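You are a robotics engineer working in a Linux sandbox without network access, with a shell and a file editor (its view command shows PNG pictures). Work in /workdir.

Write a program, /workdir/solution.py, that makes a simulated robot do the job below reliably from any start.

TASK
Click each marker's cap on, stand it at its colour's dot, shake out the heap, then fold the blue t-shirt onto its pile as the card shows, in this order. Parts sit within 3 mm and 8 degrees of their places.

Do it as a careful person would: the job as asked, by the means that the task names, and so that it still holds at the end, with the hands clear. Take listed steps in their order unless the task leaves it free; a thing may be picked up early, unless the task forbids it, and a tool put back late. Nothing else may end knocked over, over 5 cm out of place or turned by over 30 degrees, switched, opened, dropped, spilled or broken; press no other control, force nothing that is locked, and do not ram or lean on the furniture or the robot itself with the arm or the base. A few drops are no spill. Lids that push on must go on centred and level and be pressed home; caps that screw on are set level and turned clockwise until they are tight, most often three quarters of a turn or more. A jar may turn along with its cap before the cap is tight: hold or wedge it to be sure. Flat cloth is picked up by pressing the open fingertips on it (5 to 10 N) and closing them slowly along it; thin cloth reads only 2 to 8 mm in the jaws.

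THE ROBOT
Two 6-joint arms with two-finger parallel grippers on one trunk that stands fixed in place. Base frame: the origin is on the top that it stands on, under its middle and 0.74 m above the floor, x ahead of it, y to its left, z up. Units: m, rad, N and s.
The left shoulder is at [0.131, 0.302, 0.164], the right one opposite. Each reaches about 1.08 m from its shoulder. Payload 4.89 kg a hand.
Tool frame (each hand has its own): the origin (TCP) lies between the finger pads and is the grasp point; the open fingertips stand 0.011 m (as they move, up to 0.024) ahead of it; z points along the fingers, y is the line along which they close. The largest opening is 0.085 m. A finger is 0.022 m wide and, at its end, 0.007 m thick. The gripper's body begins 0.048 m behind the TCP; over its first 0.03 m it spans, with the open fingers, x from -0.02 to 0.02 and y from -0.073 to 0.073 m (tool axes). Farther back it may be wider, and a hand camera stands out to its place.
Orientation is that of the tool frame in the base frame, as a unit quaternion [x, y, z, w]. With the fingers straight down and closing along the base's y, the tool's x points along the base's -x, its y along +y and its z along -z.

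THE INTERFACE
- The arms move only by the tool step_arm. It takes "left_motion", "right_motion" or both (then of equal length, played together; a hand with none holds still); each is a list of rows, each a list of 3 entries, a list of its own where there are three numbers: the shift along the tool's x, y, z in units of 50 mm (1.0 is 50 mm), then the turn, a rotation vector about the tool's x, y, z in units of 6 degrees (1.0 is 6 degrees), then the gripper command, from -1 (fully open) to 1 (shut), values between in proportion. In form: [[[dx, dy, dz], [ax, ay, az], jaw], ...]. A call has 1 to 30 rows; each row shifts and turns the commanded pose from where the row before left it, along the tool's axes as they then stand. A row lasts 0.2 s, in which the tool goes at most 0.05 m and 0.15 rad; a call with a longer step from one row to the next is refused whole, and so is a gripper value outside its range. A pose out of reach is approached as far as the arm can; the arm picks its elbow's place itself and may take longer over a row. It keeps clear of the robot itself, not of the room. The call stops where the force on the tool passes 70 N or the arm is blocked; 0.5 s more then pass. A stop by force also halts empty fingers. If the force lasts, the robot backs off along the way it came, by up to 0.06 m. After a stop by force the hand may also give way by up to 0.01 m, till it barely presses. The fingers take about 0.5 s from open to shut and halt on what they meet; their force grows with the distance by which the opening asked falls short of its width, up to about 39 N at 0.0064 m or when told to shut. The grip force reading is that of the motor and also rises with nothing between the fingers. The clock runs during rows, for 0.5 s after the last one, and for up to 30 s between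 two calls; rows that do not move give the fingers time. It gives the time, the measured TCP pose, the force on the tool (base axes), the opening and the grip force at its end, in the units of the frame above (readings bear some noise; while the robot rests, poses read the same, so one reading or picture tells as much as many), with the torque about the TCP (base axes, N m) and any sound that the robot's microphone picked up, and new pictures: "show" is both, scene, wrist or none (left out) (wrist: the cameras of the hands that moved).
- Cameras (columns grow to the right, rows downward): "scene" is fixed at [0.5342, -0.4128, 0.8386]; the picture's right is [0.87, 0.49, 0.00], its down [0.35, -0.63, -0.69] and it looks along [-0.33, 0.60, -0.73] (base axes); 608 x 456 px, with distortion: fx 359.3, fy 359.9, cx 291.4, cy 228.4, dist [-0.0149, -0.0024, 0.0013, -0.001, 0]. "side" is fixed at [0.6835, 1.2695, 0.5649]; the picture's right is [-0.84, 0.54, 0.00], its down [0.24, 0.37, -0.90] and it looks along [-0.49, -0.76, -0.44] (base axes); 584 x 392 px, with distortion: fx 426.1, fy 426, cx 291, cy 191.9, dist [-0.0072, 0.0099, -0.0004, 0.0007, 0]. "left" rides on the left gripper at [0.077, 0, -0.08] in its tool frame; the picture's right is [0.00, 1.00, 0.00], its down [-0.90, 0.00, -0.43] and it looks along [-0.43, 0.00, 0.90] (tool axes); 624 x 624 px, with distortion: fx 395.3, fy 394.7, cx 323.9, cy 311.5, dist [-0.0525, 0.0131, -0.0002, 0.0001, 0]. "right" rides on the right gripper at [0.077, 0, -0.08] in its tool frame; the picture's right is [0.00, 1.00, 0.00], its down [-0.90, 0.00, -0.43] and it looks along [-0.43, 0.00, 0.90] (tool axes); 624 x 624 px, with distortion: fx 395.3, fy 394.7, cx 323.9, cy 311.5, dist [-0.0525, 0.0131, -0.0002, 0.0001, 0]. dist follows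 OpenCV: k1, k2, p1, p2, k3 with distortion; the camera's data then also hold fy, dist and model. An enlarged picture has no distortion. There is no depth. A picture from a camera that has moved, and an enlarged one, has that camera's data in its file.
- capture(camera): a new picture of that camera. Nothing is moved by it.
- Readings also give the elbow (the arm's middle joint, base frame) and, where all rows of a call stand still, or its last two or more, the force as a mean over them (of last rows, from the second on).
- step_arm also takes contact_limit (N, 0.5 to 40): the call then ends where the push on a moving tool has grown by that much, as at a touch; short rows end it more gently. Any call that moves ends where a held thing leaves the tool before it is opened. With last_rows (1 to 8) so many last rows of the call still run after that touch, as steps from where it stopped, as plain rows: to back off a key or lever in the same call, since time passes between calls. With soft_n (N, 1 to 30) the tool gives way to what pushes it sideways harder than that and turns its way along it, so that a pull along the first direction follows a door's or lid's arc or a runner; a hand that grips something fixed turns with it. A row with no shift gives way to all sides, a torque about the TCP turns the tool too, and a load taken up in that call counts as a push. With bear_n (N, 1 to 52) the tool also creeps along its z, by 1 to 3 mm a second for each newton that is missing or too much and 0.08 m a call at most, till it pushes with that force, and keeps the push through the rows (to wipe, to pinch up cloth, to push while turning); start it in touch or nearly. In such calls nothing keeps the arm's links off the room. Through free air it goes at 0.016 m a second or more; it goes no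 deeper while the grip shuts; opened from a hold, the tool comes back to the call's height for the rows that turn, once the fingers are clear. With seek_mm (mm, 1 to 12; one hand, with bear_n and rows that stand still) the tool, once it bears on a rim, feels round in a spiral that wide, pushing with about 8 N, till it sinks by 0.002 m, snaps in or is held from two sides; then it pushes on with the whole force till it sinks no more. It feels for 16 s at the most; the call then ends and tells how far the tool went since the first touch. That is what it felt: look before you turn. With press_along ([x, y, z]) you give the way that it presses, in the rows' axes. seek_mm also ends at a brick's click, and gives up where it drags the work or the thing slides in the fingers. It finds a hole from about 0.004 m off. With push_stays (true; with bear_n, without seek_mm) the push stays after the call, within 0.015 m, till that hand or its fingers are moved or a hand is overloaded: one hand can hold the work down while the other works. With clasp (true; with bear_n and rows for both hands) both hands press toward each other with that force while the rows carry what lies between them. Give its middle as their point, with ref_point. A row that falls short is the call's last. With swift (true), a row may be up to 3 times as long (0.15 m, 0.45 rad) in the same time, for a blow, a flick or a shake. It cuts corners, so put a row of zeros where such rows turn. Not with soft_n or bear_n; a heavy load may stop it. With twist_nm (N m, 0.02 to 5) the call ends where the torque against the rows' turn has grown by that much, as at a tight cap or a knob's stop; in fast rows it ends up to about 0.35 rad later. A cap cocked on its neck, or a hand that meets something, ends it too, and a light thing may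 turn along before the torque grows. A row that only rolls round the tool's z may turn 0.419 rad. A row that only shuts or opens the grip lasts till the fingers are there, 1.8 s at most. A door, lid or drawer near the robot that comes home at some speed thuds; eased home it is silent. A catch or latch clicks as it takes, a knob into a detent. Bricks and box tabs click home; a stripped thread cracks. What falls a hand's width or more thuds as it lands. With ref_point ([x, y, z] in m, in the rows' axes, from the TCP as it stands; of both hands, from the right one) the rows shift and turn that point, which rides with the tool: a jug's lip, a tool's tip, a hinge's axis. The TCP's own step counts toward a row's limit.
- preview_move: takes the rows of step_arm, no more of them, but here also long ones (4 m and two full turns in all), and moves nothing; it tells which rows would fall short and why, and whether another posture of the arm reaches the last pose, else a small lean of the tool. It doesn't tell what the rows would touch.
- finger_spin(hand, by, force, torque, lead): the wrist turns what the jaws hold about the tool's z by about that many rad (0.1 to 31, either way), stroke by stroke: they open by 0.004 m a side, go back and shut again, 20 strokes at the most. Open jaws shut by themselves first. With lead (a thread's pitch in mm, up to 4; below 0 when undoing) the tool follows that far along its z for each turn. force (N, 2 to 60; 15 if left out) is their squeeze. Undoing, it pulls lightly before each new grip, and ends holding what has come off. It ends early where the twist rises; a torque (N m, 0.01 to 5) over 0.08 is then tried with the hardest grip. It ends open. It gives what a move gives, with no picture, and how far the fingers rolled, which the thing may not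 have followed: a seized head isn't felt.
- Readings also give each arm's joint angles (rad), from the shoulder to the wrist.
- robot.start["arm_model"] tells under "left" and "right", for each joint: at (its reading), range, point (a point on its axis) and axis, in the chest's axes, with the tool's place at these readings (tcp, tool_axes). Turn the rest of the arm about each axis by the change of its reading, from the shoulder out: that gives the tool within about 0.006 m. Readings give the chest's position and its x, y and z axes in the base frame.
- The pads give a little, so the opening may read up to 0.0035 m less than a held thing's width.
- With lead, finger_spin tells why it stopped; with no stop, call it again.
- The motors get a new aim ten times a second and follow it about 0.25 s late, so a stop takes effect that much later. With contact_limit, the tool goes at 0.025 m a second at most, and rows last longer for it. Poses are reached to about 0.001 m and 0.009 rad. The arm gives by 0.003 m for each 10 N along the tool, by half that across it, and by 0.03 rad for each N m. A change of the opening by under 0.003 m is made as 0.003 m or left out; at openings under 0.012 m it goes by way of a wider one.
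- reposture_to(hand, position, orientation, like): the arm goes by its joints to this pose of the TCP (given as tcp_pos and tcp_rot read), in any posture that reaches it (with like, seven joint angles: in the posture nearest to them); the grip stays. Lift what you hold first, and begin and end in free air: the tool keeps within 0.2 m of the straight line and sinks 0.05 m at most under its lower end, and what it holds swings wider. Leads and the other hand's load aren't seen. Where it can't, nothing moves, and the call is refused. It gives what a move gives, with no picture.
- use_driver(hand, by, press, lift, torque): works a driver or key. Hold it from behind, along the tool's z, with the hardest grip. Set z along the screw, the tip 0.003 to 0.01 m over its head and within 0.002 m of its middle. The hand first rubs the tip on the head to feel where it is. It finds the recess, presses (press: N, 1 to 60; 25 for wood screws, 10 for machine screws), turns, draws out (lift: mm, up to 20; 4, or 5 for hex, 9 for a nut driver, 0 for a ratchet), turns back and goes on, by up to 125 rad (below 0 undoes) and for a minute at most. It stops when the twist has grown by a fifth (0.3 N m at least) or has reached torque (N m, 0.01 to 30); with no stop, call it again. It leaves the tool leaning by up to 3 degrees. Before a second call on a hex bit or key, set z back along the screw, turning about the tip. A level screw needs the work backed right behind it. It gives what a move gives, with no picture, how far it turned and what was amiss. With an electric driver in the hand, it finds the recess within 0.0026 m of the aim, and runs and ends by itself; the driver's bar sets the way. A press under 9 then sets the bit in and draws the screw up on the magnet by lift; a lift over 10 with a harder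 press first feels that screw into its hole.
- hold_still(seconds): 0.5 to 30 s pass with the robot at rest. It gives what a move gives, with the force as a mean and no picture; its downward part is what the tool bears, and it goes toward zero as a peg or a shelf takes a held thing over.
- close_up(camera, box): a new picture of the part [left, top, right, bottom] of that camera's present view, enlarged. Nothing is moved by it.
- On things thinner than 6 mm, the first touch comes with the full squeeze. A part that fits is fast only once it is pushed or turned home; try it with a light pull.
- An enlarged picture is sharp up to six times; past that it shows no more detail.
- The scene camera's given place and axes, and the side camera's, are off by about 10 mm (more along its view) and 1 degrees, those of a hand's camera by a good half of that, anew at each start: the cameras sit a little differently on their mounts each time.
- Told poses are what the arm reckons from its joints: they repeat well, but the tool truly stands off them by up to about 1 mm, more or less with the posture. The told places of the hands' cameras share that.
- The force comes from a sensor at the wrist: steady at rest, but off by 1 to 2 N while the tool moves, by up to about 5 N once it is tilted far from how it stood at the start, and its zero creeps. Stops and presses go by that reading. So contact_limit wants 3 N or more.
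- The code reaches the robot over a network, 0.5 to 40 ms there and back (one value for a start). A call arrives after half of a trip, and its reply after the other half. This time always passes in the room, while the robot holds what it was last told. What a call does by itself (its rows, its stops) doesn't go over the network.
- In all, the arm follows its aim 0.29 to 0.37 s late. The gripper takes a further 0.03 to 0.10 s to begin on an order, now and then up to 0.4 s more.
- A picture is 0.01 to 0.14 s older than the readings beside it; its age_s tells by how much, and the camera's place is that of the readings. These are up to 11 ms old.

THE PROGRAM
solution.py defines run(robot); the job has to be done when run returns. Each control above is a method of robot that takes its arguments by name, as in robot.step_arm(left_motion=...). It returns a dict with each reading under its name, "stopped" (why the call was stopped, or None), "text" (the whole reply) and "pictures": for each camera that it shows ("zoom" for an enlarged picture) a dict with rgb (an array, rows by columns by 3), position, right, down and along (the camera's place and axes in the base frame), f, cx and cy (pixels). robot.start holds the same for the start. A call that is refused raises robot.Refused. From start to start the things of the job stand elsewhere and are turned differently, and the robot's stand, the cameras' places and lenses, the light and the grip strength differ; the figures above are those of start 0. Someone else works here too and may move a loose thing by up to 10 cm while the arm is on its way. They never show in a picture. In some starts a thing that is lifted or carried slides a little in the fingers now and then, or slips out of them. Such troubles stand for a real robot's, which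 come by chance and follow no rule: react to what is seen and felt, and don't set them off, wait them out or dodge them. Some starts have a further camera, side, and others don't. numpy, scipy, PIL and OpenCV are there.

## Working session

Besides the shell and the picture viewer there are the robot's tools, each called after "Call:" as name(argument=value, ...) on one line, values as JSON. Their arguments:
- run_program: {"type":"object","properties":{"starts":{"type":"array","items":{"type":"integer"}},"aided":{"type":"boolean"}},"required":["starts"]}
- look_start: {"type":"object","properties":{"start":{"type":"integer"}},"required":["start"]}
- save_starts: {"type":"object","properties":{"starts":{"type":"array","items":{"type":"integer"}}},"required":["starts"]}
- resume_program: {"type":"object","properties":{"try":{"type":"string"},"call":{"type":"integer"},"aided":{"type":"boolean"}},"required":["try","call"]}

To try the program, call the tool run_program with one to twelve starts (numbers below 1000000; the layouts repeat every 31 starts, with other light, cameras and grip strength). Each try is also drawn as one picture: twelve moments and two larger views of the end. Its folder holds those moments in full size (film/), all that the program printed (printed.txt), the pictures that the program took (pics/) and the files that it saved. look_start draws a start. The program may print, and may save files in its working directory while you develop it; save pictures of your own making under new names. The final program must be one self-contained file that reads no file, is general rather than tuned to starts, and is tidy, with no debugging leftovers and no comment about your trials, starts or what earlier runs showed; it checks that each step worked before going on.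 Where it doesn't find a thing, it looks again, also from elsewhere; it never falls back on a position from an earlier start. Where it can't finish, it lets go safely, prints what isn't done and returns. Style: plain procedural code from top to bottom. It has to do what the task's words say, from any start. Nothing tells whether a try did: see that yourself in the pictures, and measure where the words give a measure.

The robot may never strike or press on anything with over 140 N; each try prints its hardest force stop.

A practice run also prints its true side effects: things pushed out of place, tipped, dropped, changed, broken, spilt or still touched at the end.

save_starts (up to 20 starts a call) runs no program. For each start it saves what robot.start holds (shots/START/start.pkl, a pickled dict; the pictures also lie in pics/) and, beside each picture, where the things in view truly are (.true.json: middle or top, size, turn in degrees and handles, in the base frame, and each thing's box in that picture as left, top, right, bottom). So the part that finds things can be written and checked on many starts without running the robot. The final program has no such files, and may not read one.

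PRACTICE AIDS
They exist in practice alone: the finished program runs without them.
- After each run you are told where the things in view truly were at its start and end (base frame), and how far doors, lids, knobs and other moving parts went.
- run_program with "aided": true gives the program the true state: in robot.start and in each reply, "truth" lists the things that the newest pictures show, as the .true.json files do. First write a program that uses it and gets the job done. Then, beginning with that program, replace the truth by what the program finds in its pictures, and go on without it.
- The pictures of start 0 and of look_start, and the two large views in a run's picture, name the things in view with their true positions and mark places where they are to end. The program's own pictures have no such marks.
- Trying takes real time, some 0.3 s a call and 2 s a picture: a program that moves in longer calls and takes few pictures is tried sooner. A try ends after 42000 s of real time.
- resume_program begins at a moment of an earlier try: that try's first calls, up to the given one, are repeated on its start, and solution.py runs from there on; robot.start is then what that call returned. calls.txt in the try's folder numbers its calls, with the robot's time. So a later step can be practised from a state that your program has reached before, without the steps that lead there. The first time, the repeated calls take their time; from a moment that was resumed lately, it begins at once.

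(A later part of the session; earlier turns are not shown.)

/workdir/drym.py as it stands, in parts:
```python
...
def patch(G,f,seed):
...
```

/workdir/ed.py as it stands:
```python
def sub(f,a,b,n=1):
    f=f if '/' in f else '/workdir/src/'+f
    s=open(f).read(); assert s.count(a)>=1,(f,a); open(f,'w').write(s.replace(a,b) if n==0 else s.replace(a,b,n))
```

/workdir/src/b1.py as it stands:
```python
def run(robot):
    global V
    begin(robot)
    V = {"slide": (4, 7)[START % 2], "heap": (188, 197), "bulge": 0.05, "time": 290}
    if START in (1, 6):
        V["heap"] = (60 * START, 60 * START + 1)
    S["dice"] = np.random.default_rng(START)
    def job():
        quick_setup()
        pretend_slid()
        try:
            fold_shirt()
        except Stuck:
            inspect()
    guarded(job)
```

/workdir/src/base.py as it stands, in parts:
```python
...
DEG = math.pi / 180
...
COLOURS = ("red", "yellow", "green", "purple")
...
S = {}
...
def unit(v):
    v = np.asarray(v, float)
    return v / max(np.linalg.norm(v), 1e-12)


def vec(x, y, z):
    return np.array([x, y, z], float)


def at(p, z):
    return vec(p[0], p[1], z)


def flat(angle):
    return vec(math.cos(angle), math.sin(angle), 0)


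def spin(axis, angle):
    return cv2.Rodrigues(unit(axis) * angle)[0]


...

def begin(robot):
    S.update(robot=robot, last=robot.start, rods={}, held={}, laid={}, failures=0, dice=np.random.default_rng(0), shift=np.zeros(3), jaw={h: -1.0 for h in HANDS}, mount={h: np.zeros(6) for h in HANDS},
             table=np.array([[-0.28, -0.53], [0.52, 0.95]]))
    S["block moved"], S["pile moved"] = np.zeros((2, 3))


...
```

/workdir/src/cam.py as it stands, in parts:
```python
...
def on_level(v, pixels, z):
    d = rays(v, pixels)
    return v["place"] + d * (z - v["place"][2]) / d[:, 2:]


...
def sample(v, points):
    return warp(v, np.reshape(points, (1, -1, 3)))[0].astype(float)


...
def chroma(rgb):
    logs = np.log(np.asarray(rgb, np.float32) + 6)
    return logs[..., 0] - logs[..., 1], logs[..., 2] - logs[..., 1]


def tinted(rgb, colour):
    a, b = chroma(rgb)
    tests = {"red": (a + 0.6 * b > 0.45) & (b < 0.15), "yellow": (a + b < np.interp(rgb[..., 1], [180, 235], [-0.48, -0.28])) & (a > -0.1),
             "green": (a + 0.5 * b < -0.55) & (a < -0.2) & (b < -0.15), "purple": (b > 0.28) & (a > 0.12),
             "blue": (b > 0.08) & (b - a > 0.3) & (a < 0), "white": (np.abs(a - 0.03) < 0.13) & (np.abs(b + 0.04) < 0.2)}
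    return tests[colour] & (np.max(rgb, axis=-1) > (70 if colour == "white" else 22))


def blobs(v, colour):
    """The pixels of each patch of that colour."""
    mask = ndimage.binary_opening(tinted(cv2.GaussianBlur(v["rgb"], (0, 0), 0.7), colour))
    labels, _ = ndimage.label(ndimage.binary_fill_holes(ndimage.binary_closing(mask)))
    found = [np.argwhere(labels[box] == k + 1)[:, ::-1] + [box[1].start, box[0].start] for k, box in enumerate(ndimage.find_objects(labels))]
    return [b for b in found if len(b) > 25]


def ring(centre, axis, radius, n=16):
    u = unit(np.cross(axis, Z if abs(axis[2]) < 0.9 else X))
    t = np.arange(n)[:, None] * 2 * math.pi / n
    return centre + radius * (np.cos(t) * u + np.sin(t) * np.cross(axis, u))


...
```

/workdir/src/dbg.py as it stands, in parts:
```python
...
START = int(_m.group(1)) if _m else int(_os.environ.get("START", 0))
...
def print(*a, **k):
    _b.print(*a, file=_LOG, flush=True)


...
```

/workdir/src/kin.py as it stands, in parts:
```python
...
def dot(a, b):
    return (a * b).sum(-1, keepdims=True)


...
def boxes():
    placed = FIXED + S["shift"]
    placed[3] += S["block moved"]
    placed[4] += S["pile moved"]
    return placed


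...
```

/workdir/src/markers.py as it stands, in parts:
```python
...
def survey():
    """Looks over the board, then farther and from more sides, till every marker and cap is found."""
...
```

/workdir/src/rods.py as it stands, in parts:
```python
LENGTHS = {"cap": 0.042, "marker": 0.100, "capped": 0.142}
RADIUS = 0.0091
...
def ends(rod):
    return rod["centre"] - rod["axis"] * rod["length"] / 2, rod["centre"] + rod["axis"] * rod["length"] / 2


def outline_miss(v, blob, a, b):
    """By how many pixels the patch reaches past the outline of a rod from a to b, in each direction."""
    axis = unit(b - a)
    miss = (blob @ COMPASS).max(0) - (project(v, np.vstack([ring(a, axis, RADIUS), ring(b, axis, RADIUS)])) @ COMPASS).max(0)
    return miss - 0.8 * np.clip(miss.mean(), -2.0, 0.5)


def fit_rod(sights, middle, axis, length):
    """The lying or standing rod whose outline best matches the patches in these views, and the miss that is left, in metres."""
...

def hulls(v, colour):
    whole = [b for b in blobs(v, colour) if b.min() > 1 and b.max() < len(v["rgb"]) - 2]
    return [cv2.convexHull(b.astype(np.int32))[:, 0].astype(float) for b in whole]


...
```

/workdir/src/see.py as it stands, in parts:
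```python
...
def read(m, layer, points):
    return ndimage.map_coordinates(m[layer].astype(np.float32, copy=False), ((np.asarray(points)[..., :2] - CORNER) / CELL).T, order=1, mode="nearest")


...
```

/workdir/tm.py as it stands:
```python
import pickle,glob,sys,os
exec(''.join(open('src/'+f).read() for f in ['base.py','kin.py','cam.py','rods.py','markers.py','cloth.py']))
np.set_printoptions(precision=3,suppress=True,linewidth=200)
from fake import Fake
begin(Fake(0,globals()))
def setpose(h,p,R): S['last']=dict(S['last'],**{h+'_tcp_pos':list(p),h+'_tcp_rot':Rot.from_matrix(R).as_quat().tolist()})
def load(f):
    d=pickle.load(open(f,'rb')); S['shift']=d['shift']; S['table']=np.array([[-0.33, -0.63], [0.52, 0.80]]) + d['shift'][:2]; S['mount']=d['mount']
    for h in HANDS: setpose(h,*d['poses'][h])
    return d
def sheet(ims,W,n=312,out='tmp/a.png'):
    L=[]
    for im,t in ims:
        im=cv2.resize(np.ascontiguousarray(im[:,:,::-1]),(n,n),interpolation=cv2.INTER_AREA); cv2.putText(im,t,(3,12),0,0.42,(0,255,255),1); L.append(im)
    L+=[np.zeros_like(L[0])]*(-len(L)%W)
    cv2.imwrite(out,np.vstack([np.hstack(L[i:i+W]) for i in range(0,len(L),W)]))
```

View /workdir/tmp/a.png

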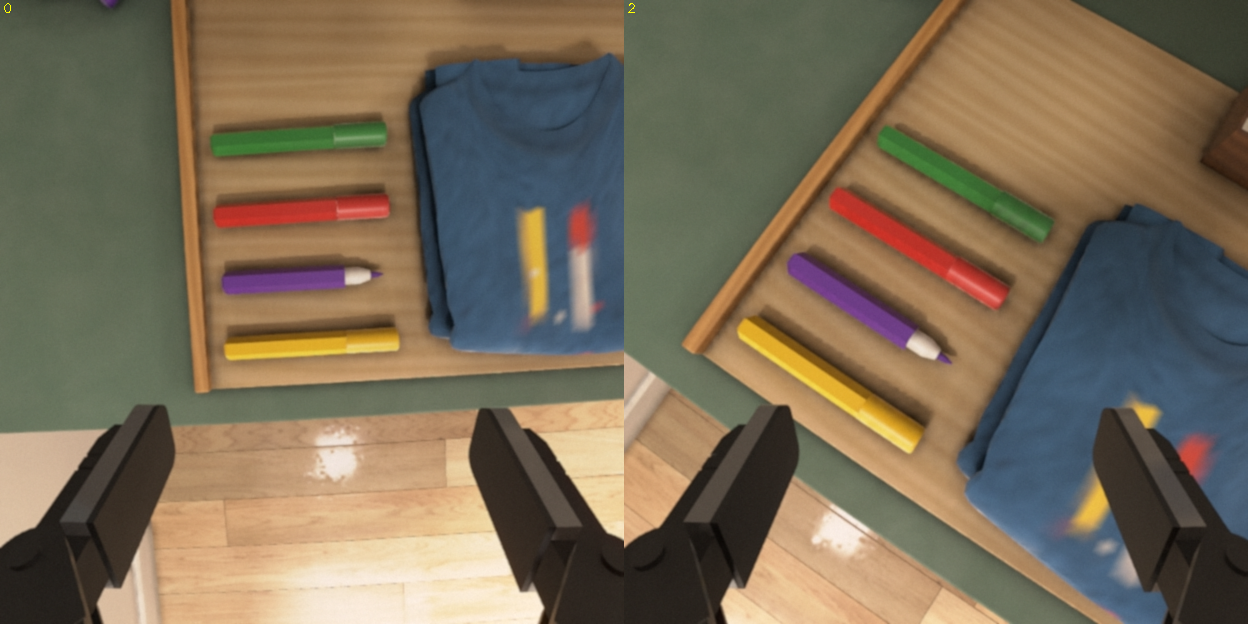

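```bash
cd /workdir && python - <<'EOF'
from ed import sub
s=open('src/rods.py').read()
a=s.index('def hulls'); 
s=s[:a]+'''def hull_of(pixels):
    return cv2.convexHull(pixels.astype(np.int32))[:, 0].astype(float)


def hulls(v, colour):
    """The outlines of the patches of that colour; also of close pairs of them, since glare may split a patch."""
    whole = [hull_of(b) for b in blobs(v, colour) if b.min() > 1 and b.max() < len(v["rgb"]) - 2]
    pairs = [(a, b, hull_of(np.vstack([a, b]))) for a, b in itertools.combinations(whole, 2)]
    return whole + [pair[2] for pair in pairs if np.dot([cv2.contourArea(np.float32(h)) for h in pair], [1, 1, -0.65]) > 0]


def guess(v, hull, z):
    points = on_level(v, hull, z)
    (x, y), sides, angle = cv2.minAreaRect((points[:, :2] * 1000).astype(np.float32))
    return vec(x, y, z * 1000) / 1000, flat((angle + 90 * (sides[1] > sides[0])) * DEG), max(sides) / 1000, min(sides) / 1000


def find_rods(views, colours):
    """Caps, markers and capped markers that lie about, by colour and kind; a marker's axis points to its tip."""
    rods = {}
    for colour, level in itertools.product(colours, (0.018, 0.056)):
        seen = [(v, h, *guess(v, h, level)) for v in views for h in hulls(v, colour)]
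        seen = [s for s in seen if 0.016 < s[4] < 0.18 and 0.012 < s[5] < 0.04]
        for first, second in itertools.combinations(seen, 2):
            middle, axis, length = first[2:5]
            if unit(middle - first[0]["place"]) @ unit(middle - second[0]["place"]) > 0.98:
                continue
            if np.linalg.norm(middle - second[2]) > 0.025 or abs(length - second[4]) > 0.04:
                continue
            tries = [(middle, axis, length - 0.004)] + [(middle + 0.012 * Z, -Z, LENGTHS["cap"])] * (length < 0.06)
            rod = min((fit_rod([first[:2], second[:2]], *t) for t in tries), key=lambda r: r["miss"] + 0.1 * max(0, 0.036 - r["length"]))
            kind, floor = min(LENGTHS, key=lambda k: abs(LENGTHS[k] - rod["length"])), floor_under(rod["centre"])
            raised = rod["centre"][2] - floor - (rod["length"] / 2 if rod["axis"][2] else 0.008 if kind == "marker" else 0.009)
            rod["miss"] += 0.1 * abs(LENGTHS[kind] - rod["length"]) + 0.0007 * (floor > 0.03) + 0.05 * min(abs(raised), 0.008)
            if rod["miss"] < rods.get((colour, kind), {"miss": 0.0022})["miss"] and -0.01 < raised < 0.022:
                rod.update(colour=colour, kind=kind, length=LENGTHS[kind], level=bool(abs(raised) < 0.005))
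                rod.update(centre=rod["centre"] - raised * rod["level"] * Z, axis=rod["axis"] * tip_side(rod, [first[0], second[0]]))
                rods[colour, kind] = rod
    return rods


def tip_side(rod, views):
    """1 if the rod's axis points to a marker's white neck, or to the seam between its faceted barrel and its round cap; else -1."""
    def likeness(v, way):
        if rod["kind"] == "marker":
            return -np.hypot(*chroma(sample(v, rod["centre"] + np.linspace(0.054, 0.066, 7)[:, None] * way))).mean()
        girdle = ring(rod["centre"] + 0.029 * way, way, RADIUS, 32)
        girdle = girdle[(girdle - girdle.mean(0)) @ unit(v["place"] - rod["centre"]) > 0.004]
        return np.abs(sum(np.sign(step) * np.log(sample(v, girdle + step / 1000 * way) + 20) for step in (-7, -5, -3, 3, 5, 7))).sum()

    return max((1, -1), key=lambda side: rod["kind"] == "cap" or sum(likeness(v, side * rod["axis"]) for v in views))


def floor_under(p):
    return max([0.0] + [high[2] for low, high in boxes()[[0, 3, 4]] if (low[:2] - 0.002 < p[:2]).all() and (p[:2] < high[:2] + 0.002).all()])


def refit(v, rod):
    """The rod's place in one more view, or None if it isn't there."""
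    def placed(x):
        return dict(rod, centre=rod["centre"] + at(x, 0), axis=spin(Z, x[2]) @ rod["axis"])

    scale, best = np.linalg.norm(rod["centre"] - v["place"]) / v["lens"][0, 0], (0.002 if rod["level"] else 0.003, None)
    for hull in hulls(v, rod["colour"]):
        offset = guess(v, hull, rod["centre"][2])[0] - rod["centre"]
        if np.linalg.norm(offset) < 0.02:
            fit = least_squares(lambda x: outline_miss(v, hull, *ends(placed(x))) * scale, at(offset, 0), x_scale=[0.01, 0.01, 0.3], max_nfev=25)
            unmoved = "miss" in rod and np.linalg.norm(fit.x * [1, 1, 0.02]) < 0.006
            best = min(best, (np.sqrt(np.mean(fit.fun ** 2)), rod if unmoved else placed(fit.x)), key=lambda b: b[0])
    return best[1]
'''
open('src/rods.py','w').write(s)
sub('base.py',' laid={},','')
EOF
cat > t41.py <<'EOF'
from tm import *
import time
bad=0;n=0;T0=time.time();errs=[]
for f in sorted(glob.glob('runs/071_*/v*survey.pkl')+glob.glob('runs/07[2-9]_*/v*survey.pkl')):
    d=load(f); S['rods']={}
    T={t['name']:t for v in d['views'] for t in v['truth'] or []}
    cols=[c for c in COLOURS if not (c+' marker' in T and T[c+' marker']['centre'][2]>0.07)]
    rods=find_rods(d['views'],cols)
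    for c in cols:
        m,k=T.get(c+' marker'),T.get(c+' marker cap')
        if not m or not k: print(f,c,'no truth',[k for k in rods if k[0]==c]); continue
        mc,kc=np.array(m['centre']),np.array(k['centre'])
        capped=abs(np.linalg.norm(mc-kc)-0.055)<0.003 and (c,'capped') in rods
        got=sorted(k[1] for k in rods if k[0]==c); n+=1
        if got!=(['capped'] if capped else ['cap','marker']): print(f,c,got,np.linalg.norm(mc-kc)); continue
        if capped:
            r=rods[c,'capped']
            if r['axis']@(kc-mc)<0: print(f,c,'wrong way')
            errs.append(np.linalg.norm(r['centre']+0.05*r['axis']-kc))
        else:
            errs+= [np.linalg.norm(rods[c,'cap']['centre']-kc), np.linalg.norm(rods[c,'marker']['centre']+0.016*rods[c,'marker']['axis']-mc)]
        if max(errs[-1 if capped else -2:])>0.003: print(f,c,got,errs[-2:])
        for k_,r in rods.items():
            if k_[0]==c and not r['level']: print(f,k_,'not level',r['centre'],(m if k_[1]!='cap' else k)['centre'])
print(n,np.percentile(errs,[50,90,99]),time.time()-T0)
EOF
python t41.py
```

```text
runs/071_start15/v09_survey.pkl yellow wrong way
runs/071_start15/v09_survey.pkl yellow ['capped'] [np.float64(0.0006172440209399841), np.float64(0.10018668536604856)]
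runs/071_start16/v05_survey.pkl red wrong way
runs/071_start16/v05_survey.pkl red ['capped'] [np.float64(0.0015351986991014501), np.float64(0.10024027301468962)]
runs/071_start21/v01_survey.pkl ('purple', 'cap') not level [ 0.08  -0.291  0.015] [0.079, -0.29, 0.017]
runs/071_start21/v04_survey.pkl ('purple', 'cap') not level [ 0.08  -0.291  0.015] [0.079, -0.29, 0.017]
runs/071_start21/v06_survey.pkl ('purple', 'cap') not level [ 0.08  -0.291  0.015] [0.079, -0.29, 0.016]
runs/071_start28/v01_survey.pkl ('purple', 'cap') not level [ 0.077 -0.13   0.016] [0.078, -0.131, 0.016]
runs/071_start28/v06_survey.pkl ('purple', 'cap') not level [ 0.073 -0.111  0.015] [0.074, -0.112, 0.015]
runs/071_start28/v07_survey.pkl red wrong way
runs/071_start28/v07_survey.pkl red ['capped'] [np.float64(0.0007494157001846105), np.float64(0.09867957357336021)]
runs/071_start28/v07_survey.pkl ('purple', 'cap') not level [ 0.073 -0.112  0.015] [0.074, -0.112, 0.015]
runs/071_start28/v09_survey.pkl red wrong way
runs/071_start28/v09_survey.pkl red ['capped'] [np.float64(0.0012428424061353624), np.float64(0.09894111255683818)]
runs/071_start28/v09_survey.pkl ('purple', 'cap') not level [ 0.073 -0.111  0.014] [0.074, -0.112, 0.015]
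runs/071_start29/v01_survey.pkl yellow ['cap', 'marker'] [np.float64(0.0019002961889403535), np.float64(0.006412312199099662)]
runs/071_start29/v01_survey.pkl ('yellow', 'marker') not level [ 0.449 -0.184  0.022] [0.45, -0.171, 0.017]
runs/071_start29/v01_survey.pkl purple ['cap', 'marker'] [np.float64(0.0014669227823011354), np.float64(0.006742938260913597)]
runs/071_start29/v01_survey.pkl ('purple', 'marker') not level [ 0.396 -0.183  0.023] [0.395, -0.171, 0.017]
runs/071_start29/v06_survey.pkl purple ['cap', 'marker'] [np.float64(0.0025771492650762244), np.float64(0.003015808180488949)]
runs/071_start3/v08_survey.pkl red wrong way
runs/071_start3/v08_survey.pkl red ['capped'] [np.float64(0.0007710505161833046), np.float64(0.10001600251101221)]
runs/071_start5/v05_survey.pkl red wrong way
runs/071_start5/v05_survey.pkl red ['capped'] [np.float64(0.00039526416586151673), np.float64(0.0999359328606599)]
runs/071_start5/v06_survey.pkl yellow wrong way
runs/071_start5/v06_survey.pkl yellow ['capped'] [np.float64(0.0003524871612440626), np.float64(0.10029425886681032)]
runs/071_start5/v10_survey.pkl yellow wrong way
runs/071_start5/v10_survey.pkl yellow ['capped'] [np.float64(0.00026313982103826474), np.float64(0.10021867236981688)]
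182 [0.001 0.002 0.1  ] 210.55259156227112
```

```bash
cd /workdir && cat > t42.py <<'EOF'
from tm import *
R=[]
def like(v,c,way,mode):
    girdle = ring(c + 0.029 * way, way, RADIUS, 32)
    girdle = girdle[(girdle - girdle.mean(0)) @ unit(v["place"] - c) > 0.004]
    L=lambda s: np.log(sample(v, girdle + s / 1000 * way) + 20)
    if mode==0: return np.abs(sum(np.sign(s) * L(s) for s in (-7, -5, -3, 3, 5, 7))).mean()
    if mode==1:
        d=sum(np.sign(s) * L(s) for s in (-7, -5, -3, 3, 5, 7)).sum(1); return np.abs(np.diff(d)).mean()
    if mode==2:
        d=(sum(np.sign(s) * L(s) for s in (-4,-3, 3, 4))-sum(np.sign(s) * L(s) for s in (-9,-10, 9, 10))*3.5/9.5).sum(1); return np.abs(d).mean()
for f in sorted(glob.glob('runs/071_*/v*survey.pkl')):
    d=load(f)
    T={t['name']:t for v in d['views'] for t in v['truth'] or []}
    for c in COLOURS:
        m,k=T.get(c+' marker'),T.get(c+' marker cap')
        if not m or not k: continue
        mc,kc=np.array(m['centre']),np.array(k['centre'])
        if abs(np.linalg.norm(mc-kc)-0.055)>0.002 or mc[2]>0.05: continue
        way=unit(at(kc-mc,0)); c0=kc-0.05*way
        vs=[v for v in d['views'] if tinted(sample(v,c0+np.linspace(-.045,.045,20)[:,None]*way),c).mean()>0.7]
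        R.append([sum(like(v,c0,way,k) for v in vs)/(1e-9+sum(like(v,c0,-way,k) for v in vs)) for k in range(3)]+[len(vs)])
R=np.array(R); print(len(R)); print(np.sort(R,0)[:10]); print(np.median(R,0))
EOF
python t42.py
```

```text
95
[[0.    0.    0.    0.   ]
 [0.    0.    0.    0.   ]
 [0.    0.    0.    0.   ]
 [0.    0.    0.    0.   ]
 [0.    0.    0.    0.   ]
 [0.    0.    0.    0.   ]
 [0.734 1.599 0.95  2.   ]
 [1.016 2.231 1.263 2.   ]
 [1.488 2.596 1.52  3.   ]
 [1.658 2.947 2.243 3.   ]]
[9.837 8.698 6.805 3.   ]
```

```bash
cd /workdir && python - <<'EOF'
from ed import sub
r='rods.py'
sub(r,'''        return np.abs(sum(np.sign(step) * np.log(sample(v, girdle + step / 1000 * way) + 20) for step in (-7, -5, -3, 3, 5, 7))).sum()

    return max((1, -1), key=lambda side: rod["kind"] == "cap" or sum(likeness(v, side * rod["axis"]) for v in views))''',
'''        change = sum(np.sign(step) * np.log(sample(v, girdle + step / 1000 * way) + 20).sum(1) for step in (-7, -5, -3, 3, 5, 7))
        return np.abs(np.diff(change)).sum()

    clear = [v for v in views if rod["kind"] != "cap" and tinted(sample(v, np.linspace(*ends(rod), 24)[3:-3]), rod["colour"]).mean() > 0.6]
    return max((1, -1), key=lambda side: sum(likeness(v, side * rod["axis"]) for v in clear) + 0.001 * side * rod["axis"][1])''')
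sub(r,'''                rod.update(centre=rod["centre"] - raised * rod["level"] * Z, axis=rod["axis"] * tip_side(rod, [first[0], second[0]]))
                rods[colour, kind] = rod
    return rods''','''                sight = first[0]["place"] + second[0]["place"] - 2 * rod["centre"]
                rods[colour, kind] = dict(rod, centre=rod["centre"] - raised * rod["level"] * sight / sight[2])
    return {key: dict(rod, axis=rod["axis"] * tip_side(rod, views)) for key, rod in rods.items()}''')
sub(r,'''level=bool(abs(raised) < 0.005))''','''level=bool(abs(raised) < (0.004 if kind == "cap" else 0.007)))''')
sub('m1.py','''    begin(robot)''','''    global V
    begin(robot)
    V = {"off": 0.0015 * (START in (5, 8, 28, 29))}''')
EOF
sed -i "s/glob.glob('runs\/071_\*\/v\*survey.pkl')/glob.glob('runs\/071_*\/v01*survey.pkl')+glob.glob('runs\/071_*\/v0[59]*survey.pkl')/" t41.py; python t41.py; python - <<'EOF'
import os; os.chdir('/workdir')
import sys; sys.path.insert(0,'.')
from tm import *
for f in sorted(glob.glob('runs/071_*/v*lost.pkl')):
    d=load(f); v=d['views'][0]; T={t['name']:t for t in v['truth']}
    p=d['poses']['right'][0]+0.06*d['poses']['right'][1][:,2]
    out=[]
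    for c in COLOURS:
        m,k=T.get(c+' marker'),T.get(c+' marker cap')
        if not k: continue
        kc=np.array(k['centre'])
        if m and abs(np.linalg.norm(np.array(m['centre'])-kc)-0.055)<0.002 and kc[2]<0.05:
            way=unit(at(kc-m['centre'],0)); rod=dict(colour=c,kind='capped',length=.142,centre=kc-0.05*way,axis=way,level=True)
        elif k['tilt']==0 and kc[2]<0.05: rod=dict(colour=c,kind='cap',length=.042,centre=kc,axis=-Z,level=True)
        else: continue
        if np.linalg.norm((rod['centre']-p)[:2])>0.04: continue
        r=refit(v,rod); out.append((c,rod['kind'],r and (r['centre']-rod['centre'])))
    print(f,out)
EOF
./mk.sh base.py kin.py cam.py dbg.py rods.py markers.py cloth.py m1.py; time python drym.py 25 8 | grep -E "^!!|STUCK|RESULT|CRASH|laid|drag" | cut -c1-200
```

```text
runs/071_start15/v09_survey.pkl yellow wrong way
runs/071_start15/v09_survey.pkl yellow ['capped'] [np.float64(0.0005647307371427616), np.float64(0.10029276449122039)]
runs/071_start21/v01_survey.pkl ('purple', 'cap') not level [ 0.08  -0.291  0.015] [0.079, -0.29, 0.017]
runs/071_start28/v01_survey.pkl ('purple', 'cap') not level [ 0.077 -0.13   0.016] [0.078, -0.131, 0.016]
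runs/071_start28/v09_survey.pkl ('purple', 'cap') not level [ 0.073 -0.111  0.014] [0.074, -0.112, 0.015]
84 [0.001 0.002 0.002] 82.16853499412537
runs/071_start15/v15_lost.pkl [('red', 'capped', None)]
runs/071_start25/v13_lost.pkl [('green', 'capped', array([ 0.001, -0.003,  0.   ]))]
runs/071_start28/v05_lost.pkl []
runs/071_start28/v08_lost.pkl []
runs/071_start28/v11_lost.pkl [('green', 'capped', array([ 0.001, -0.003,  0.   ]))]
runs/071_start29/v05_lost.pkl []
runs/071_start3/v04_lost.pkl [('green', 'cap', None)]
runs/071_start5/v09_lost.pkl [('green', 'capped', array([ 0.001, -0.004,  0.   ]))]
!! start 25
laid [ 0.285 -0.219  0.019] [0. 1. 0.] [-0.     0.    -0.002]
laid [ 0.34  -0.219  0.019] [0. 1. 0.] [ 0.     0.    -0.002]
laid [ 0.45  -0.219  0.019] [0. 1. 0.] [ 0.     0.    -0.002]
laid [ 0.23  -0.17   0.019] [-1.  0.  0.] [ 0.     0.    -0.002]
laid [ 0.395 -0.219  0.019] [0. 1. 0.] [ 0.     0.    -0.002]
RESULT [] 331.1
!! time 331.1 12
!! start 8
laid [ 0.285 -0.019  0.019] [0. 1. 0.] [-0.    -0.    -0.002]
laid [ 0.34  -0.019  0.019] [0. 1. 0.] [ 0.    -0.    -0.002]
laid [ 0.45  -0.019  0.019] [0. 1. 0.] [ 0.    -0.    -0.002]
laid [ 0.15  -0.03   0.019] [-0.707  0.707  0.   ] [-0.    -0.    -0.002]
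laid [ 0.395 -0.019  0.019] [0. 1. 0.] [ 0.    -0.    -0.002]
!! call 181 (19 rows) close {('right', 'gaps'): (-0.053, 12)} {'right': [0.13, 0.13, 0.03]}
!! call 182 (1 rows) close {('right', 'gaps'): (-0.046, 0)} {'right': [0.13, 0.13, 0.03]}
!! call 183 (2 rows) close {('right', 'gaps'): (-0.045, 0)} {'right': [0.13, 0.09, 0.09]}
RESULT [] 353.1
!! time 353.1 12
real	0m24.661s
user	0m24.792s
sys	0m0.065s
```

```bash
cd /workdir && python - <<'EOF'
from ed import sub
sub('rods.py','''sum(likeness(v, side * rod["axis"]) for v in clear) + 0.001 * side * rod["axis"][1])''','''sum([likeness(v, side * rod["axis"]) for v in clear], 0.001) * (3 + side * rod["axis"][1]))''')
sub('rods.py','''return -np.hypot(*chroma(sample(v, rod["centre"] + np.linspace(0.054, 0.066, 7)[:, None] * way))).mean()''','''return (0.05 + np.hypot(*chroma(sample(v, rod["centre"] + np.linspace(0.054, 0.066, 7)[:, None] * way))).mean()) ** -3''')
EOF
./mk.sh base.py kin.py cam.py dbg.py rods.py markers.py cloth.py m1.py; sed -i "s/glob.glob('runs\/071_\*\/v01\*survey.pkl')+glob.glob('runs\/071_\*\/v0\[59\]\*survey.pkl')/glob.glob('runs\/071_*15\/v0[1469]*survey.pkl')/" t41.py; python t41.py
```

```text
16 [0.001 0.001 0.002] 23.99808382987976
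```

Call:
run_program(starts=[25,21,5,8,15,23,28,29], aided=true)

```text
start 25: the program ran to its end; ended at 270 s after 132 calls; force stops 0; side effects: marker purple cap is still touched; picture: runs/072_start25/film.png
truly, at the start (base frame, m): red marker middle [0.34, -0.221, 0.017], turned 104.0 degrees; yellow marker middle [0.45, -0.221, 0.017], turned 104.0 degrees; green marker middle [0.285, -0.221, 0.017], turned 104.0 degrees; purple marker middle [0.395, -0.221, 0.017], turned 104.0 degrees; red marker cap middle [0.175, -0.143, 0.019], turned -168.0 degrees; yellow marker cap middle [0.111, -0.16, 0.019], turned 159.0 degrees; green marker cap middle [0.244, -0.24, 0.019], turned -137.0 degrees; purple marker cap middle [0.155, -0.34, 0.009], turned -123.0 degrees; blue t-shirt middle [0.058, 0.838, -0.005], its own corners (two of the hem, then the upper outer ends) [[0.047, 0.758, -0.038], [0.035, 0.835, -0.039], [0.157, 0.846, -0.039], [-0.02, 0.783, -0.037]], the middle of its top edge [0.117, 0.925, -0.038], 18% lying open; folded blue t-shirt middle [0.35, -0.019, 0.04], turned 91.0 degrees; folded blue t-shirt middle [0.342, -0.024, 0.019], turned 89.0 degrees; class board middle [0.285, -0.102, 0.011], turned 90.0 degrees; marker block middle [0.127, 0.008, 0.029], turned 90.0 degrees
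truly, at the end (base frame, m): red marker middle [0.341, -0.225, 0.018], turned -25.0 degrees; yellow marker middle [0.45, -0.225, 0.018], turned -95.0 degrees; green marker middle [0.285, -0.221, 0.017], turned 103.0 degrees; purple marker middle [0.395, -0.221, 0.017], turned 103.0 degrees; red marker cap middle [0.341, -0.169, 0.018], turned 180.0 degrees; yellow marker cap middle [0.45, -0.169, 0.018], turned -180.0 degrees; green marker cap middle [0.147, -0.276, 0.019], turned 50.0 degrees; purple marker cap middle [0.156, -0.34, 0.014], turned -122.0 degrees; blue t-shirt middle [0.058, 0.838, -0.005], its own corners (two of the hem, then the upper outer ends) [[0.047, 0.758, -0.038], [0.035, 0.835, -0.039], [0.157, 0.846, -0.039], [-0.02, 0.783, -0.037]], the middle of its top edge [0.117, 0.925, -0.038], 18% lying open; class board middle [0.285, -0.102, 0.011], turned 90.0 degrees; marker block middle [0.127, 0.008, 0.029], turned 90.0 degrees; folded blue t-shirt middle [0.342, -0.024, 0.019], turned 89.0 degrees; folded blue t-shirt middle [0.35, -0.019, 0.04], turned 91.0 degrees

start 21: the program ran to its end; ended at 446 s after 254 calls; force stops 0; side effects: none; picture: runs/072_start21/film.png
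truly, at the start (base frame, m): red marker middle [0.34, -0.221, 0.017], turned 105.0 degrees; yellow marker middle [0.45, -0.221, 0.017], turned 105.0 degrees; green marker middle [0.285, -0.221, 0.017], turned 105.0 degrees; purple marker middle [0.395, -0.221, 0.017], turned 105.0 degrees; red marker cap middle [0.192, -0.212, 0.019], turned 143.0 degrees; yellow marker cap middle [0.101, -0.113, 0.019], turned 103.0 degrees; green marker cap middle [0.193, -0.274, 0.019], turned 59.0 degrees; purple marker cap middle [0.079, -0.29, 0.017], turned -152.0 degrees; blue t-shirt middle [0.068, 0.851, -0.005], its own corners (two of the hem, then the upper outer ends) [[0.064, 0.77, -0.038], [0.045, 0.846, -0.039], [0.166, 0.868, -0.039], [-0.005, 0.79, -0.037]], the middle of its top edge [0.119, 0.944, -0.038], 17% lying open; folded blue t-shirt middle [0.35, -0.019, 0.04], turned 91.0 degrees; folded blue t-shirt middle [0.342, -0.024, 0.019], turned 89.0 degrees; class board middle [0.285, -0.102, 0.011], turned 90.0 degrees; marker block middle [0.127, 0.008, 0.029], turned 90.0 degrees
truly, at the end (base frame, m): red marker middle [0.12, -0.052, 0.083], turned -24.0 degrees; yellow marker middle [0.118, -0.012, 0.083], turned 1.0 degrees; green marker middle [0.119, 0.029, 0.083], turned -19.0 degrees; purple marker middle [0.118, 0.069, 0.083], turned -2.0 degrees; red marker cap middle [0.12, -0.052, 0.138], turned 45.0 degrees; yellow marker cap middle [0.118, -0.012, 0.138], turned 109.0 degrees; green marker cap middle [0.119, 0.029, 0.138], turned -127.0 degrees; purple marker cap middle [0.118, 0.069, 0.138], turned 17.0 degrees; blue t-shirt middle [0.068, 0.851, -0.005], its own corners (two of the hem, then the upper outer ends) [[0.064, 0.77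, -0.038], [0.045, 0.846, -0.039], [0.166, 0.868, -0.039], [-0.005, 0.79, -0.037]], the middle of its top edge [0.119, 0.944, -0.038], 17% lying open; folded blue t-shirt middle [0.35, -0.019, 0.04], turned 91.0 degrees; folded blue t-shirt middle [0.342, -0.024, 0.019], turned 89.0 degrees; marker block middle [0.127, 0.008, 0.029], turned 90.0 degrees; class board middle [0.285, -0.102, 0.011], turned 90.0 degrees; rag middle [0.099, 1.064, -0.015], its own corners [[0.035, 1.041, -0.032], [0.099, 0.982, -0.021], [0.046, 1.025, 0.019], [0.112, 1.176, -0.039]], 21% lying open

start 5: the program ran to its end; ended at 666 s after 338 calls; force stops 0; side effects: none; picture: runs/072_start5/film.png
truly, at the start (base frame, m): red marker middle [0.34, -0.121, 0.017], turned 104.0 degrees; yellow marker middle [0.45, -0.121, 0.017], turned 104.0 degrees; green marker middle [0.285, -0.121, 0.017], turned 104.0 degrees; purple marker middle [0.395, -0.121, 0.017], turned 104.0 degrees; red marker cap middle [0.214, -0.112, 0.019], turned -177.0 degrees; yellow marker cap middle [0.1, -0.055, 0.019], turned -49.0 degrees; green marker cap middle [0.235, -0.148, 0.019], turned 159.0 degrees; purple marker cap middle [0.121, -0.235, 0.01], turned -63.0 degrees; blue t-shirt middle [-0.022, 0.94, -0.005], its own corners (two of the hem, then the upper outer ends) [[-0.03, 0.86, -0.038], [-0.044, 0.937, -0.039], [0.078, 0.951, -0.039], [-0.098, 0.884, -0.037]], the middle of its top edge [0.036, 1.03, -0.038], 17% lying open; folded blue t-shirt middle [0.35, 0.081, 0.04], turned 91.0 degrees; folded blue t-shirt middle [0.342, 0.076, 0.019], turned 89.0 degrees; class board middle [0.285, -0.002, 0.011], turned 90.0 degrees; marker block middle [0.127,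 0.108, 0.029], turned 90.0 degrees
truly, at the end (base frame, m): red marker middle [0.116, 0.047, 0.083], turned -30.0 degrees; yellow marker middle [0.117, 0.085, 0.083], turned -29.0 degrees; green marker middle [0.118, 0.128, 0.083], turned -30.0 degrees; purple marker middle [0.118, 0.167, 0.083], turned -2.0 degrees; red marker cap middle [0.116, 0.047, 0.138], turned 75.0 degrees; yellow marker cap middle [0.117, 0.085, 0.138], turned 75.0 degrees; green marker cap middle [0.118, 0.128, 0.138], turned 74.0 degrees; purple marker cap middle [0.118, 0.167, 0.138], turned -47.0 degrees; blue t-shirt middle [-0.022, 0.94, -0.005], its own corners (two of the hem, then the upper outer ends) [[-0.03, 0.86, -0.038], [-0.044, 0.937, -0.039], [0.078, 0.951, -0.039], [-0.098, 0.884, -0.037]], the middle of its top edge [0.036, 1.03, -0.038], 17% lying open; folded blue t-shirt middle [0.363, 0.078, 0.04], turned 101.0 degrees; folded blue t-shirt middle [0.351, 0.065, 0.019], turned 98.0 degrees; marker block middle [0.126, 0.106, 0.029], turned 89.0 degrees; class board middle [0.285, -0.002, 0.011], turned 90.0 degrees

start 8: the program ran to its end; ended at 547 s after 271 calls; force stops 0; side effects: none; picture: runs/072_start8/film.png
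truly, at the start (base frame, m): red marker middle [0.34, -0.021, 0.017], turned 104.0 degrees; yellow marker middle [0.45, -0.021, 0.017], turned 104.0 degrees; green marker middle [0.285, -0.021, 0.017], turned 104.0 degrees; purple marker middle [0.395, -0.021, 0.017], turned 104.0 degrees; red marker cap middle [0.195, -0.006, 0.019], turned 179.0 degrees; yellow marker cap middle [0.107, 0.014, 0.019], turned -2.0 degrees; green marker cap middle [0.231, -0.048, 0.019], turned 180.0 degrees; purple marker cap middle [0.062, -0.045, 0.01], turned 178.0 degrees; blue t-shirt middle [-0.023, 1.049, -0.005], its own corners (two of the hem, then the upper outer ends) [[-0.032, 0.969, -0.038], [-0.046, 1.046, -0.039], [0.077, 1.06, -0.039], [-0.099, 0.993, -0.037]], the middle of its top edge [0.035, 1.139, -0.038], 17% lying open; folded blue t-shirt middle [0.35, 0.181, 0.04], turned 91.0 degrees; folded blue t-shirt middle [0.342, 0.176, 0.019], turned 89.0 degrees; class board middle [0.285, 0.098, 0.011], turned 90.0 degrees; marker block middle [0.127, 0.208, 0.029], turned 90.0 degrees
truly, at the end (base frame, m): red marker middle [0.12, 0.149, 0.083], turned -28.0 degrees; yellow marker middle [0.12, 0.189, 0.083], turned -27.0 degrees; green marker middle [0.119, 0.229, 0.083], turned -28.0 degrees; purple marker middle [0.12, 0.268, 0.083], turned 0.0 degrees; red marker cap middle [0.12, 0.149, 0.138], turned 47.0 degrees; yellow marker cap middle [0.12, 0.189, 0.138], turned -133.0 degrees; green marker cap middle [0.119, 0.229, 0.138], turned 62.0 degrees; purple marker cap middle [0.12, 0.268, 0.138], turned -76.0 degrees; blue t-shirt middle [-0.023, 1.049, -0.005], its own corners (two of the hem, then the upper outer ends) [[-0.032, 0.969, -0.038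], [-0.046, 1.046, -0.039], [0.077, 1.06, -0.039], [-0.099, 0.993, -0.037]], the middle of its top edge [0.035, 1.139, -0.038], 17% lying open; folded blue t-shirt middle [0.35, 0.181, 0.04], turned 91.0 degrees; folded blue t-shirt middle [0.342, 0.176, 0.019], turned 89.0 degrees; marker block middle [0.127, 0.208, 0.029], turned 90.0 degrees; class board middle [0.285, 0.098, 0.011], turned 90.0 degrees

start 15: the program ran to its end; ended at 511 s after 264 calls; force stops 0; side effects: none; picture: runs/072_start15/film.png
truly, at the start (base frame, m): red marker middle [0.34, -0.121, 0.017], turned 104.0 degrees; yellow marker middle [0.45, -0.121, 0.017], turned 104.0 degrees; green marker middle [0.285, -0.121, 0.017], turned 104.0 degrees; purple marker middle [0.395, -0.121, 0.017], turned 104.0 degrees; red marker cap middle [0.228, -0.109, 0.018], turned 91.0 degrees; yellow marker cap middle [0.054, -0.105, 0.009], turned 58.0 degrees; green marker cap middle [0.216, -0.193, 0.019], turned 85.0 degrees; purple marker cap middle [0.121, -0.236, 0.01], turned -61.0 degrees; blue t-shirt middle [0.066, 0.956, -0.005], its own corners (two of the hem, then the upper outer ends) [[0.063, 0.875, -0.038], [0.043, 0.951, -0.039], [0.164, 0.974, -0.039], [-0.006, 0.894, -0.037]], the middle of its top edge [0.117, 1.049, -0.038], 17% lying open; folded blue t-shirt middle [0.35, 0.081, 0.04], turned 91.0 degrees; folded blue t-shirt middle [0.342, 0.076, 0.019], turned 89.0 degrees; class board middle [0.285, -0.002, 0.011], turned 90.0 degrees; marker block middle [0.127, 0.108, 0.029], turned 90.0 degrees
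truly, at the end (base frame, m): red marker middle [0.117, 0.044, 0.083], turned -43.0 degrees; yellow marker middle [0.118, 0.085, 0.083], turned -27.0 degrees; green marker middle [0.119, 0.125, 0.083], turned -29.0 degrees; purple marker middle [0.118, 0.164, 0.083], turned 0.0 degrees; red marker cap middle [0.117, 0.044, 0.138], turned 34.0 degrees; yellow marker cap middle [0.118, 0.085, 0.138], turned -45.0 degrees; green marker cap middle [0.119, 0.125, 0.138], turned 52.0 degrees; purple marker cap middle [0.118, 0.164, 0.138], turned 135.0 degrees; blue t-shirt middle [0.066, 0.956, -0.005], its own corners (two of the hem, then the upper outer ends) [[0.063, 0.875, -0.038], [0.043, 0.951, -0.039], [0.164, 0.974, -0.039], [-0.006, 0.894, -0.037]], the middle of its top edge [0.117, 1.049, -0.038], 17% lying open; folded blue t-shirt middle [0.35, 0.081, 0.04], turned 91.0 degrees; folded blue t-shirt middle [0.342, 0.076, 0.019], turned 89.0 degrees; marker block middle [0.127, 0.104, 0.029], turned 89.0 degrees; class board middle [0.285, -0.002, 0.011], turned 90.0 degrees

start 23: the program ran to its end; ended at 643 s after 339 calls; force stops 0; side effects: none; picture: runs/072_start23/film.png
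truly, at the start (base frame, m): red marker middle [0.34, -0.021, 0.017], turned 105.0 degrees; yellow marker middle [0.45, -0.021, 0.017], turned 105.0 degrees; green marker middle [0.285, -0.021, 0.017], turned 105.0 degrees; purple marker middle [0.395, -0.021, 0.017], turned 105.0 degrees; red marker cap middle [0.206, -0.005, 0.019], turned -121.0 degrees; yellow marker cap middle [0.112, 0.04, 0.019], turned -88.0 degrees; green marker cap middle [0.139, -0.09, 0.019], turned 165.0 degrees; purple marker cap middle [0.093, -0.131, 0.009], turned -88.0 degrees; blue t-shirt middle [0.017, 1.054, -0.005], its own corners (two of the hem, then the upper outer ends) [[0.004, 0.974, -0.038], [-0.006, 1.052, -0.039], [0.117, 1.059, -0.039], [-0.062, 1.002, -0.037]], the middle of its top edge [0.079, 1.14, -0.038], 17% lying open; folded blue t-shirt middle [0.35, 0.181, 0.04], turned 91.0 degrees; folded blue t-shirt middle [0.342, 0.176, 0.019], turned 89.0 degrees; class board middle [0.285, 0.098, 0.011], turned 90.0 degrees; marker block middle [0.127, 0.208, 0.029], turned 90.0 degrees
truly, at the end (base frame, m): red marker middle [0.119, 0.147, 0.083], turned -29.0 degrees; yellow marker middle [0.119, 0.189, 0.083], turned -30.0 degrees; green marker middle [0.118, 0.228, 0.083], turned 31.0 degrees; purple marker middle [0.118, 0.268, 0.083], turned -11.0 degrees; red marker cap middle [0.119, 0.147, 0.138], turned 61.0 degrees; yellow marker cap middle [0.119, 0.189, 0.138], turned -79.0 degrees; green marker cap middle [0.118, 0.228, 0.138], turned 105.0 degrees; purple marker cap middle [0.118, 0.268, 0.138], turned 179.0 degrees; blue t-shirt middle [0.017, 1.054, -0.005], its own corners (two of the hem, then the upper outer ends) [[0.004, 0.974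, -0.038], [-0.006, 1.052, -0.039], [0.117, 1.059, -0.039], [-0.062, 1.002, -0.037]], the middle of its top edge [0.079, 1.14, -0.038], 17% lying open; folded blue t-shirt middle [0.35, 0.181, 0.04], turned 91.0 degrees; folded blue t-shirt middle [0.342, 0.176, 0.019], turned 89.0 degrees; marker block middle [0.127, 0.208, 0.029], turned 90.0 degrees; class board middle [0.285, 0.098, 0.011], turned 90.0 degrees

start 28: the program ran to its end; ended at 832 s after 414 calls; force stops 0; side effects: none; picture: runs/072_start28/film.png
truly, at the start (base frame, m): red marker middle [0.34, -0.121, 0.017], turned 105.0 degrees; yellow marker middle [0.45, -0.121, 0.017], turned 105.0 degrees; green marker middle [0.285, -0.121, 0.017], turned 105.0 degrees; purple marker middle [0.395, -0.121, 0.017], turned 105.0 degrees; red marker cap middle [0.202, -0.114, 0.019], turned 61.0 degrees; yellow marker cap middle [0.131, 0.001, 0.019], turned 107.0 degrees; green marker cap middle [0.163, -0.19, 0.019], turned 76.0 degrees; purple marker cap middle [0.078, -0.131, 0.016], turned -174.0 degrees; blue t-shirt middle [-0.019, 0.942, -0.005], its own corners (two of the hem, then the upper outer ends) [[-0.03, 0.862, -0.038], [-0.042, 0.939, -0.039], [0.081, 0.95, -0.039], [-0.097, 0.887, -0.037]], the middle of its top edge [0.04, 1.029, -0.038], 17% lying open; folded blue t-shirt middle [0.35, 0.081, 0.04], turned 91.0 degrees; folded blue t-shirt middle [0.342, 0.076, 0.019], turned 89.0 degrees; class board middle [0.285, -0.002, 0.011], turned 90.0 degrees; marker block middle [0.127, 0.108, 0.029], turned 90.0 degrees
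truly, at the end (base frame, m): red marker middle [0.118, 0.05, 0.083], turned -30.0 degrees; yellow marker middle [0.118, 0.088, 0.083], turned -28.0 degrees; green marker middle [0.119, 0.128, 0.083], turned -30.0 degrees; purple marker middle [0.118, 0.169, 0.083], turned -1.0 degrees; red marker cap middle [0.118, 0.05, 0.138], turned 60.0 degrees; yellow marker cap middle [0.118, 0.088, 0.138], turned 104.0 degrees; green marker cap middle [0.119, 0.128, 0.138], turned -15.0 degrees; purple marker cap middle [0.118, 0.169, 0.138], turned 75.0 degrees; blue t-shirt middle [-0.019, 0.942, -0.005], its own corners (two of the hem, then the upper outer ends) [[-0.03, 0.862, -0.038], [-0.042, 0.939, -0.039], [0.081, 0.95, -0.039], [-0.097, 0.887, -0.037]], the middle of its top edge [0.04, 1.029, -0.038], 17% lying open; folded blue t-shirt middle [0.35, 0.081, 0.04], turned 91.0 degrees; folded blue t-shirt middle [0.342, 0.077, 0.019], turned 88.0 degrees; marker block middle [0.127, 0.109, 0.029], turned 90.0 degrees; class board middle [0.285, -0.002, 0.011], turned 90.0 degrees

start 29: the program ran to its end; ended at 494 s after 267 calls; force stops 0; side effects: none; picture: runs/072_start29/film.png
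truly, at the start (base frame, m): red marker middle [0.34, -0.171, 0.017], turned 105.0 degrees; yellow marker middle [0.45, -0.171, 0.017], turned 105.0 degrees; green marker middle [0.285, -0.171, 0.017], turned 105.0 degrees; purple marker middle [0.395, -0.171, 0.017], turned 105.0 degrees; red marker cap middle [0.21, -0.132, 0.03], turned -90.0 degrees; yellow marker cap middle [0.147, -0.161, 0.019], turned -10.0 degrees; green marker cap middle [0.245, -0.192, 0.019], turned -134.0 degrees; purple marker cap middle [0.167, -0.244, 0.019], turned 10.0 degrees; blue t-shirt middle [0.07, 0.912, -0.005], its own corners (two of the hem, then the upper outer ends) [[0.069, 0.832, -0.038], [0.048, 0.907, -0.039], [0.168, 0.933, -0.039], [0.0, 0.849, -0.037]], the middle of its top edge [0.119, 1.007, -0.038], 17% lying open; folded blue t-shirt middle [0.35, 0.031, 0.04], turned 91.0 degrees; folded blue t-shirt middle [0.342, 0.026, 0.019], turned 89.0 degrees; class board middle [0.285, -0.052, 0.011], turned 90.0 degrees; marker block middle [0.127, 0.058, 0.029], turned 90.0 degrees
truly, at the end (base frame, m): red marker middle [0.12, -0.007, 0.083], turned -28.0 degrees; yellow marker middle [0.12, 0.035, 0.083], turned -29.0 degrees; green marker middle [0.12, 0.075, 0.083], turned -28.0 degrees; purple marker middle [0.118, 0.114, 0.083], turned 1.0 degrees; red marker cap middle [0.12, -0.007, 0.138], turned 15.0 degrees; yellow marker cap middle [0.12, 0.035, 0.138], turned 76.0 degrees; green marker cap middle [0.12, 0.075, 0.138], turned 61.0 degrees; purple marker cap middle [0.118, 0.114, 0.138], turned -67.0 degrees; blue t-shirt middle [0.07, 0.912, -0.005], its own corners (two of the hem, then the upper outer ends) [[0.069, 0.832, -0.038], [0.048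, 0.907, -0.039], [0.168, 0.933, -0.039], [0.0, 0.849, -0.037]], the middle of its top edge [0.119, 1.007, -0.038], 17% lying open; folded blue t-shirt middle [0.35, 0.031, 0.04], turned 91.0 degrees; folded blue t-shirt middle [0.342, 0.026, 0.019], turned 89.0 degrees; marker block middle [0.128, 0.055, 0.029], turned 90.0 degrees; class board middle [0.285, -0.052, 0.011], turned 90.0 degrees; rag middle [0.099, 1.114, -0.015], its own corners [[0.035, 1.091, -0.032], [0.098, 1.032, -0.021], [0.045, 1.075, 0.019], [0.112, 1.226, -0.039]], 21% lying open
```

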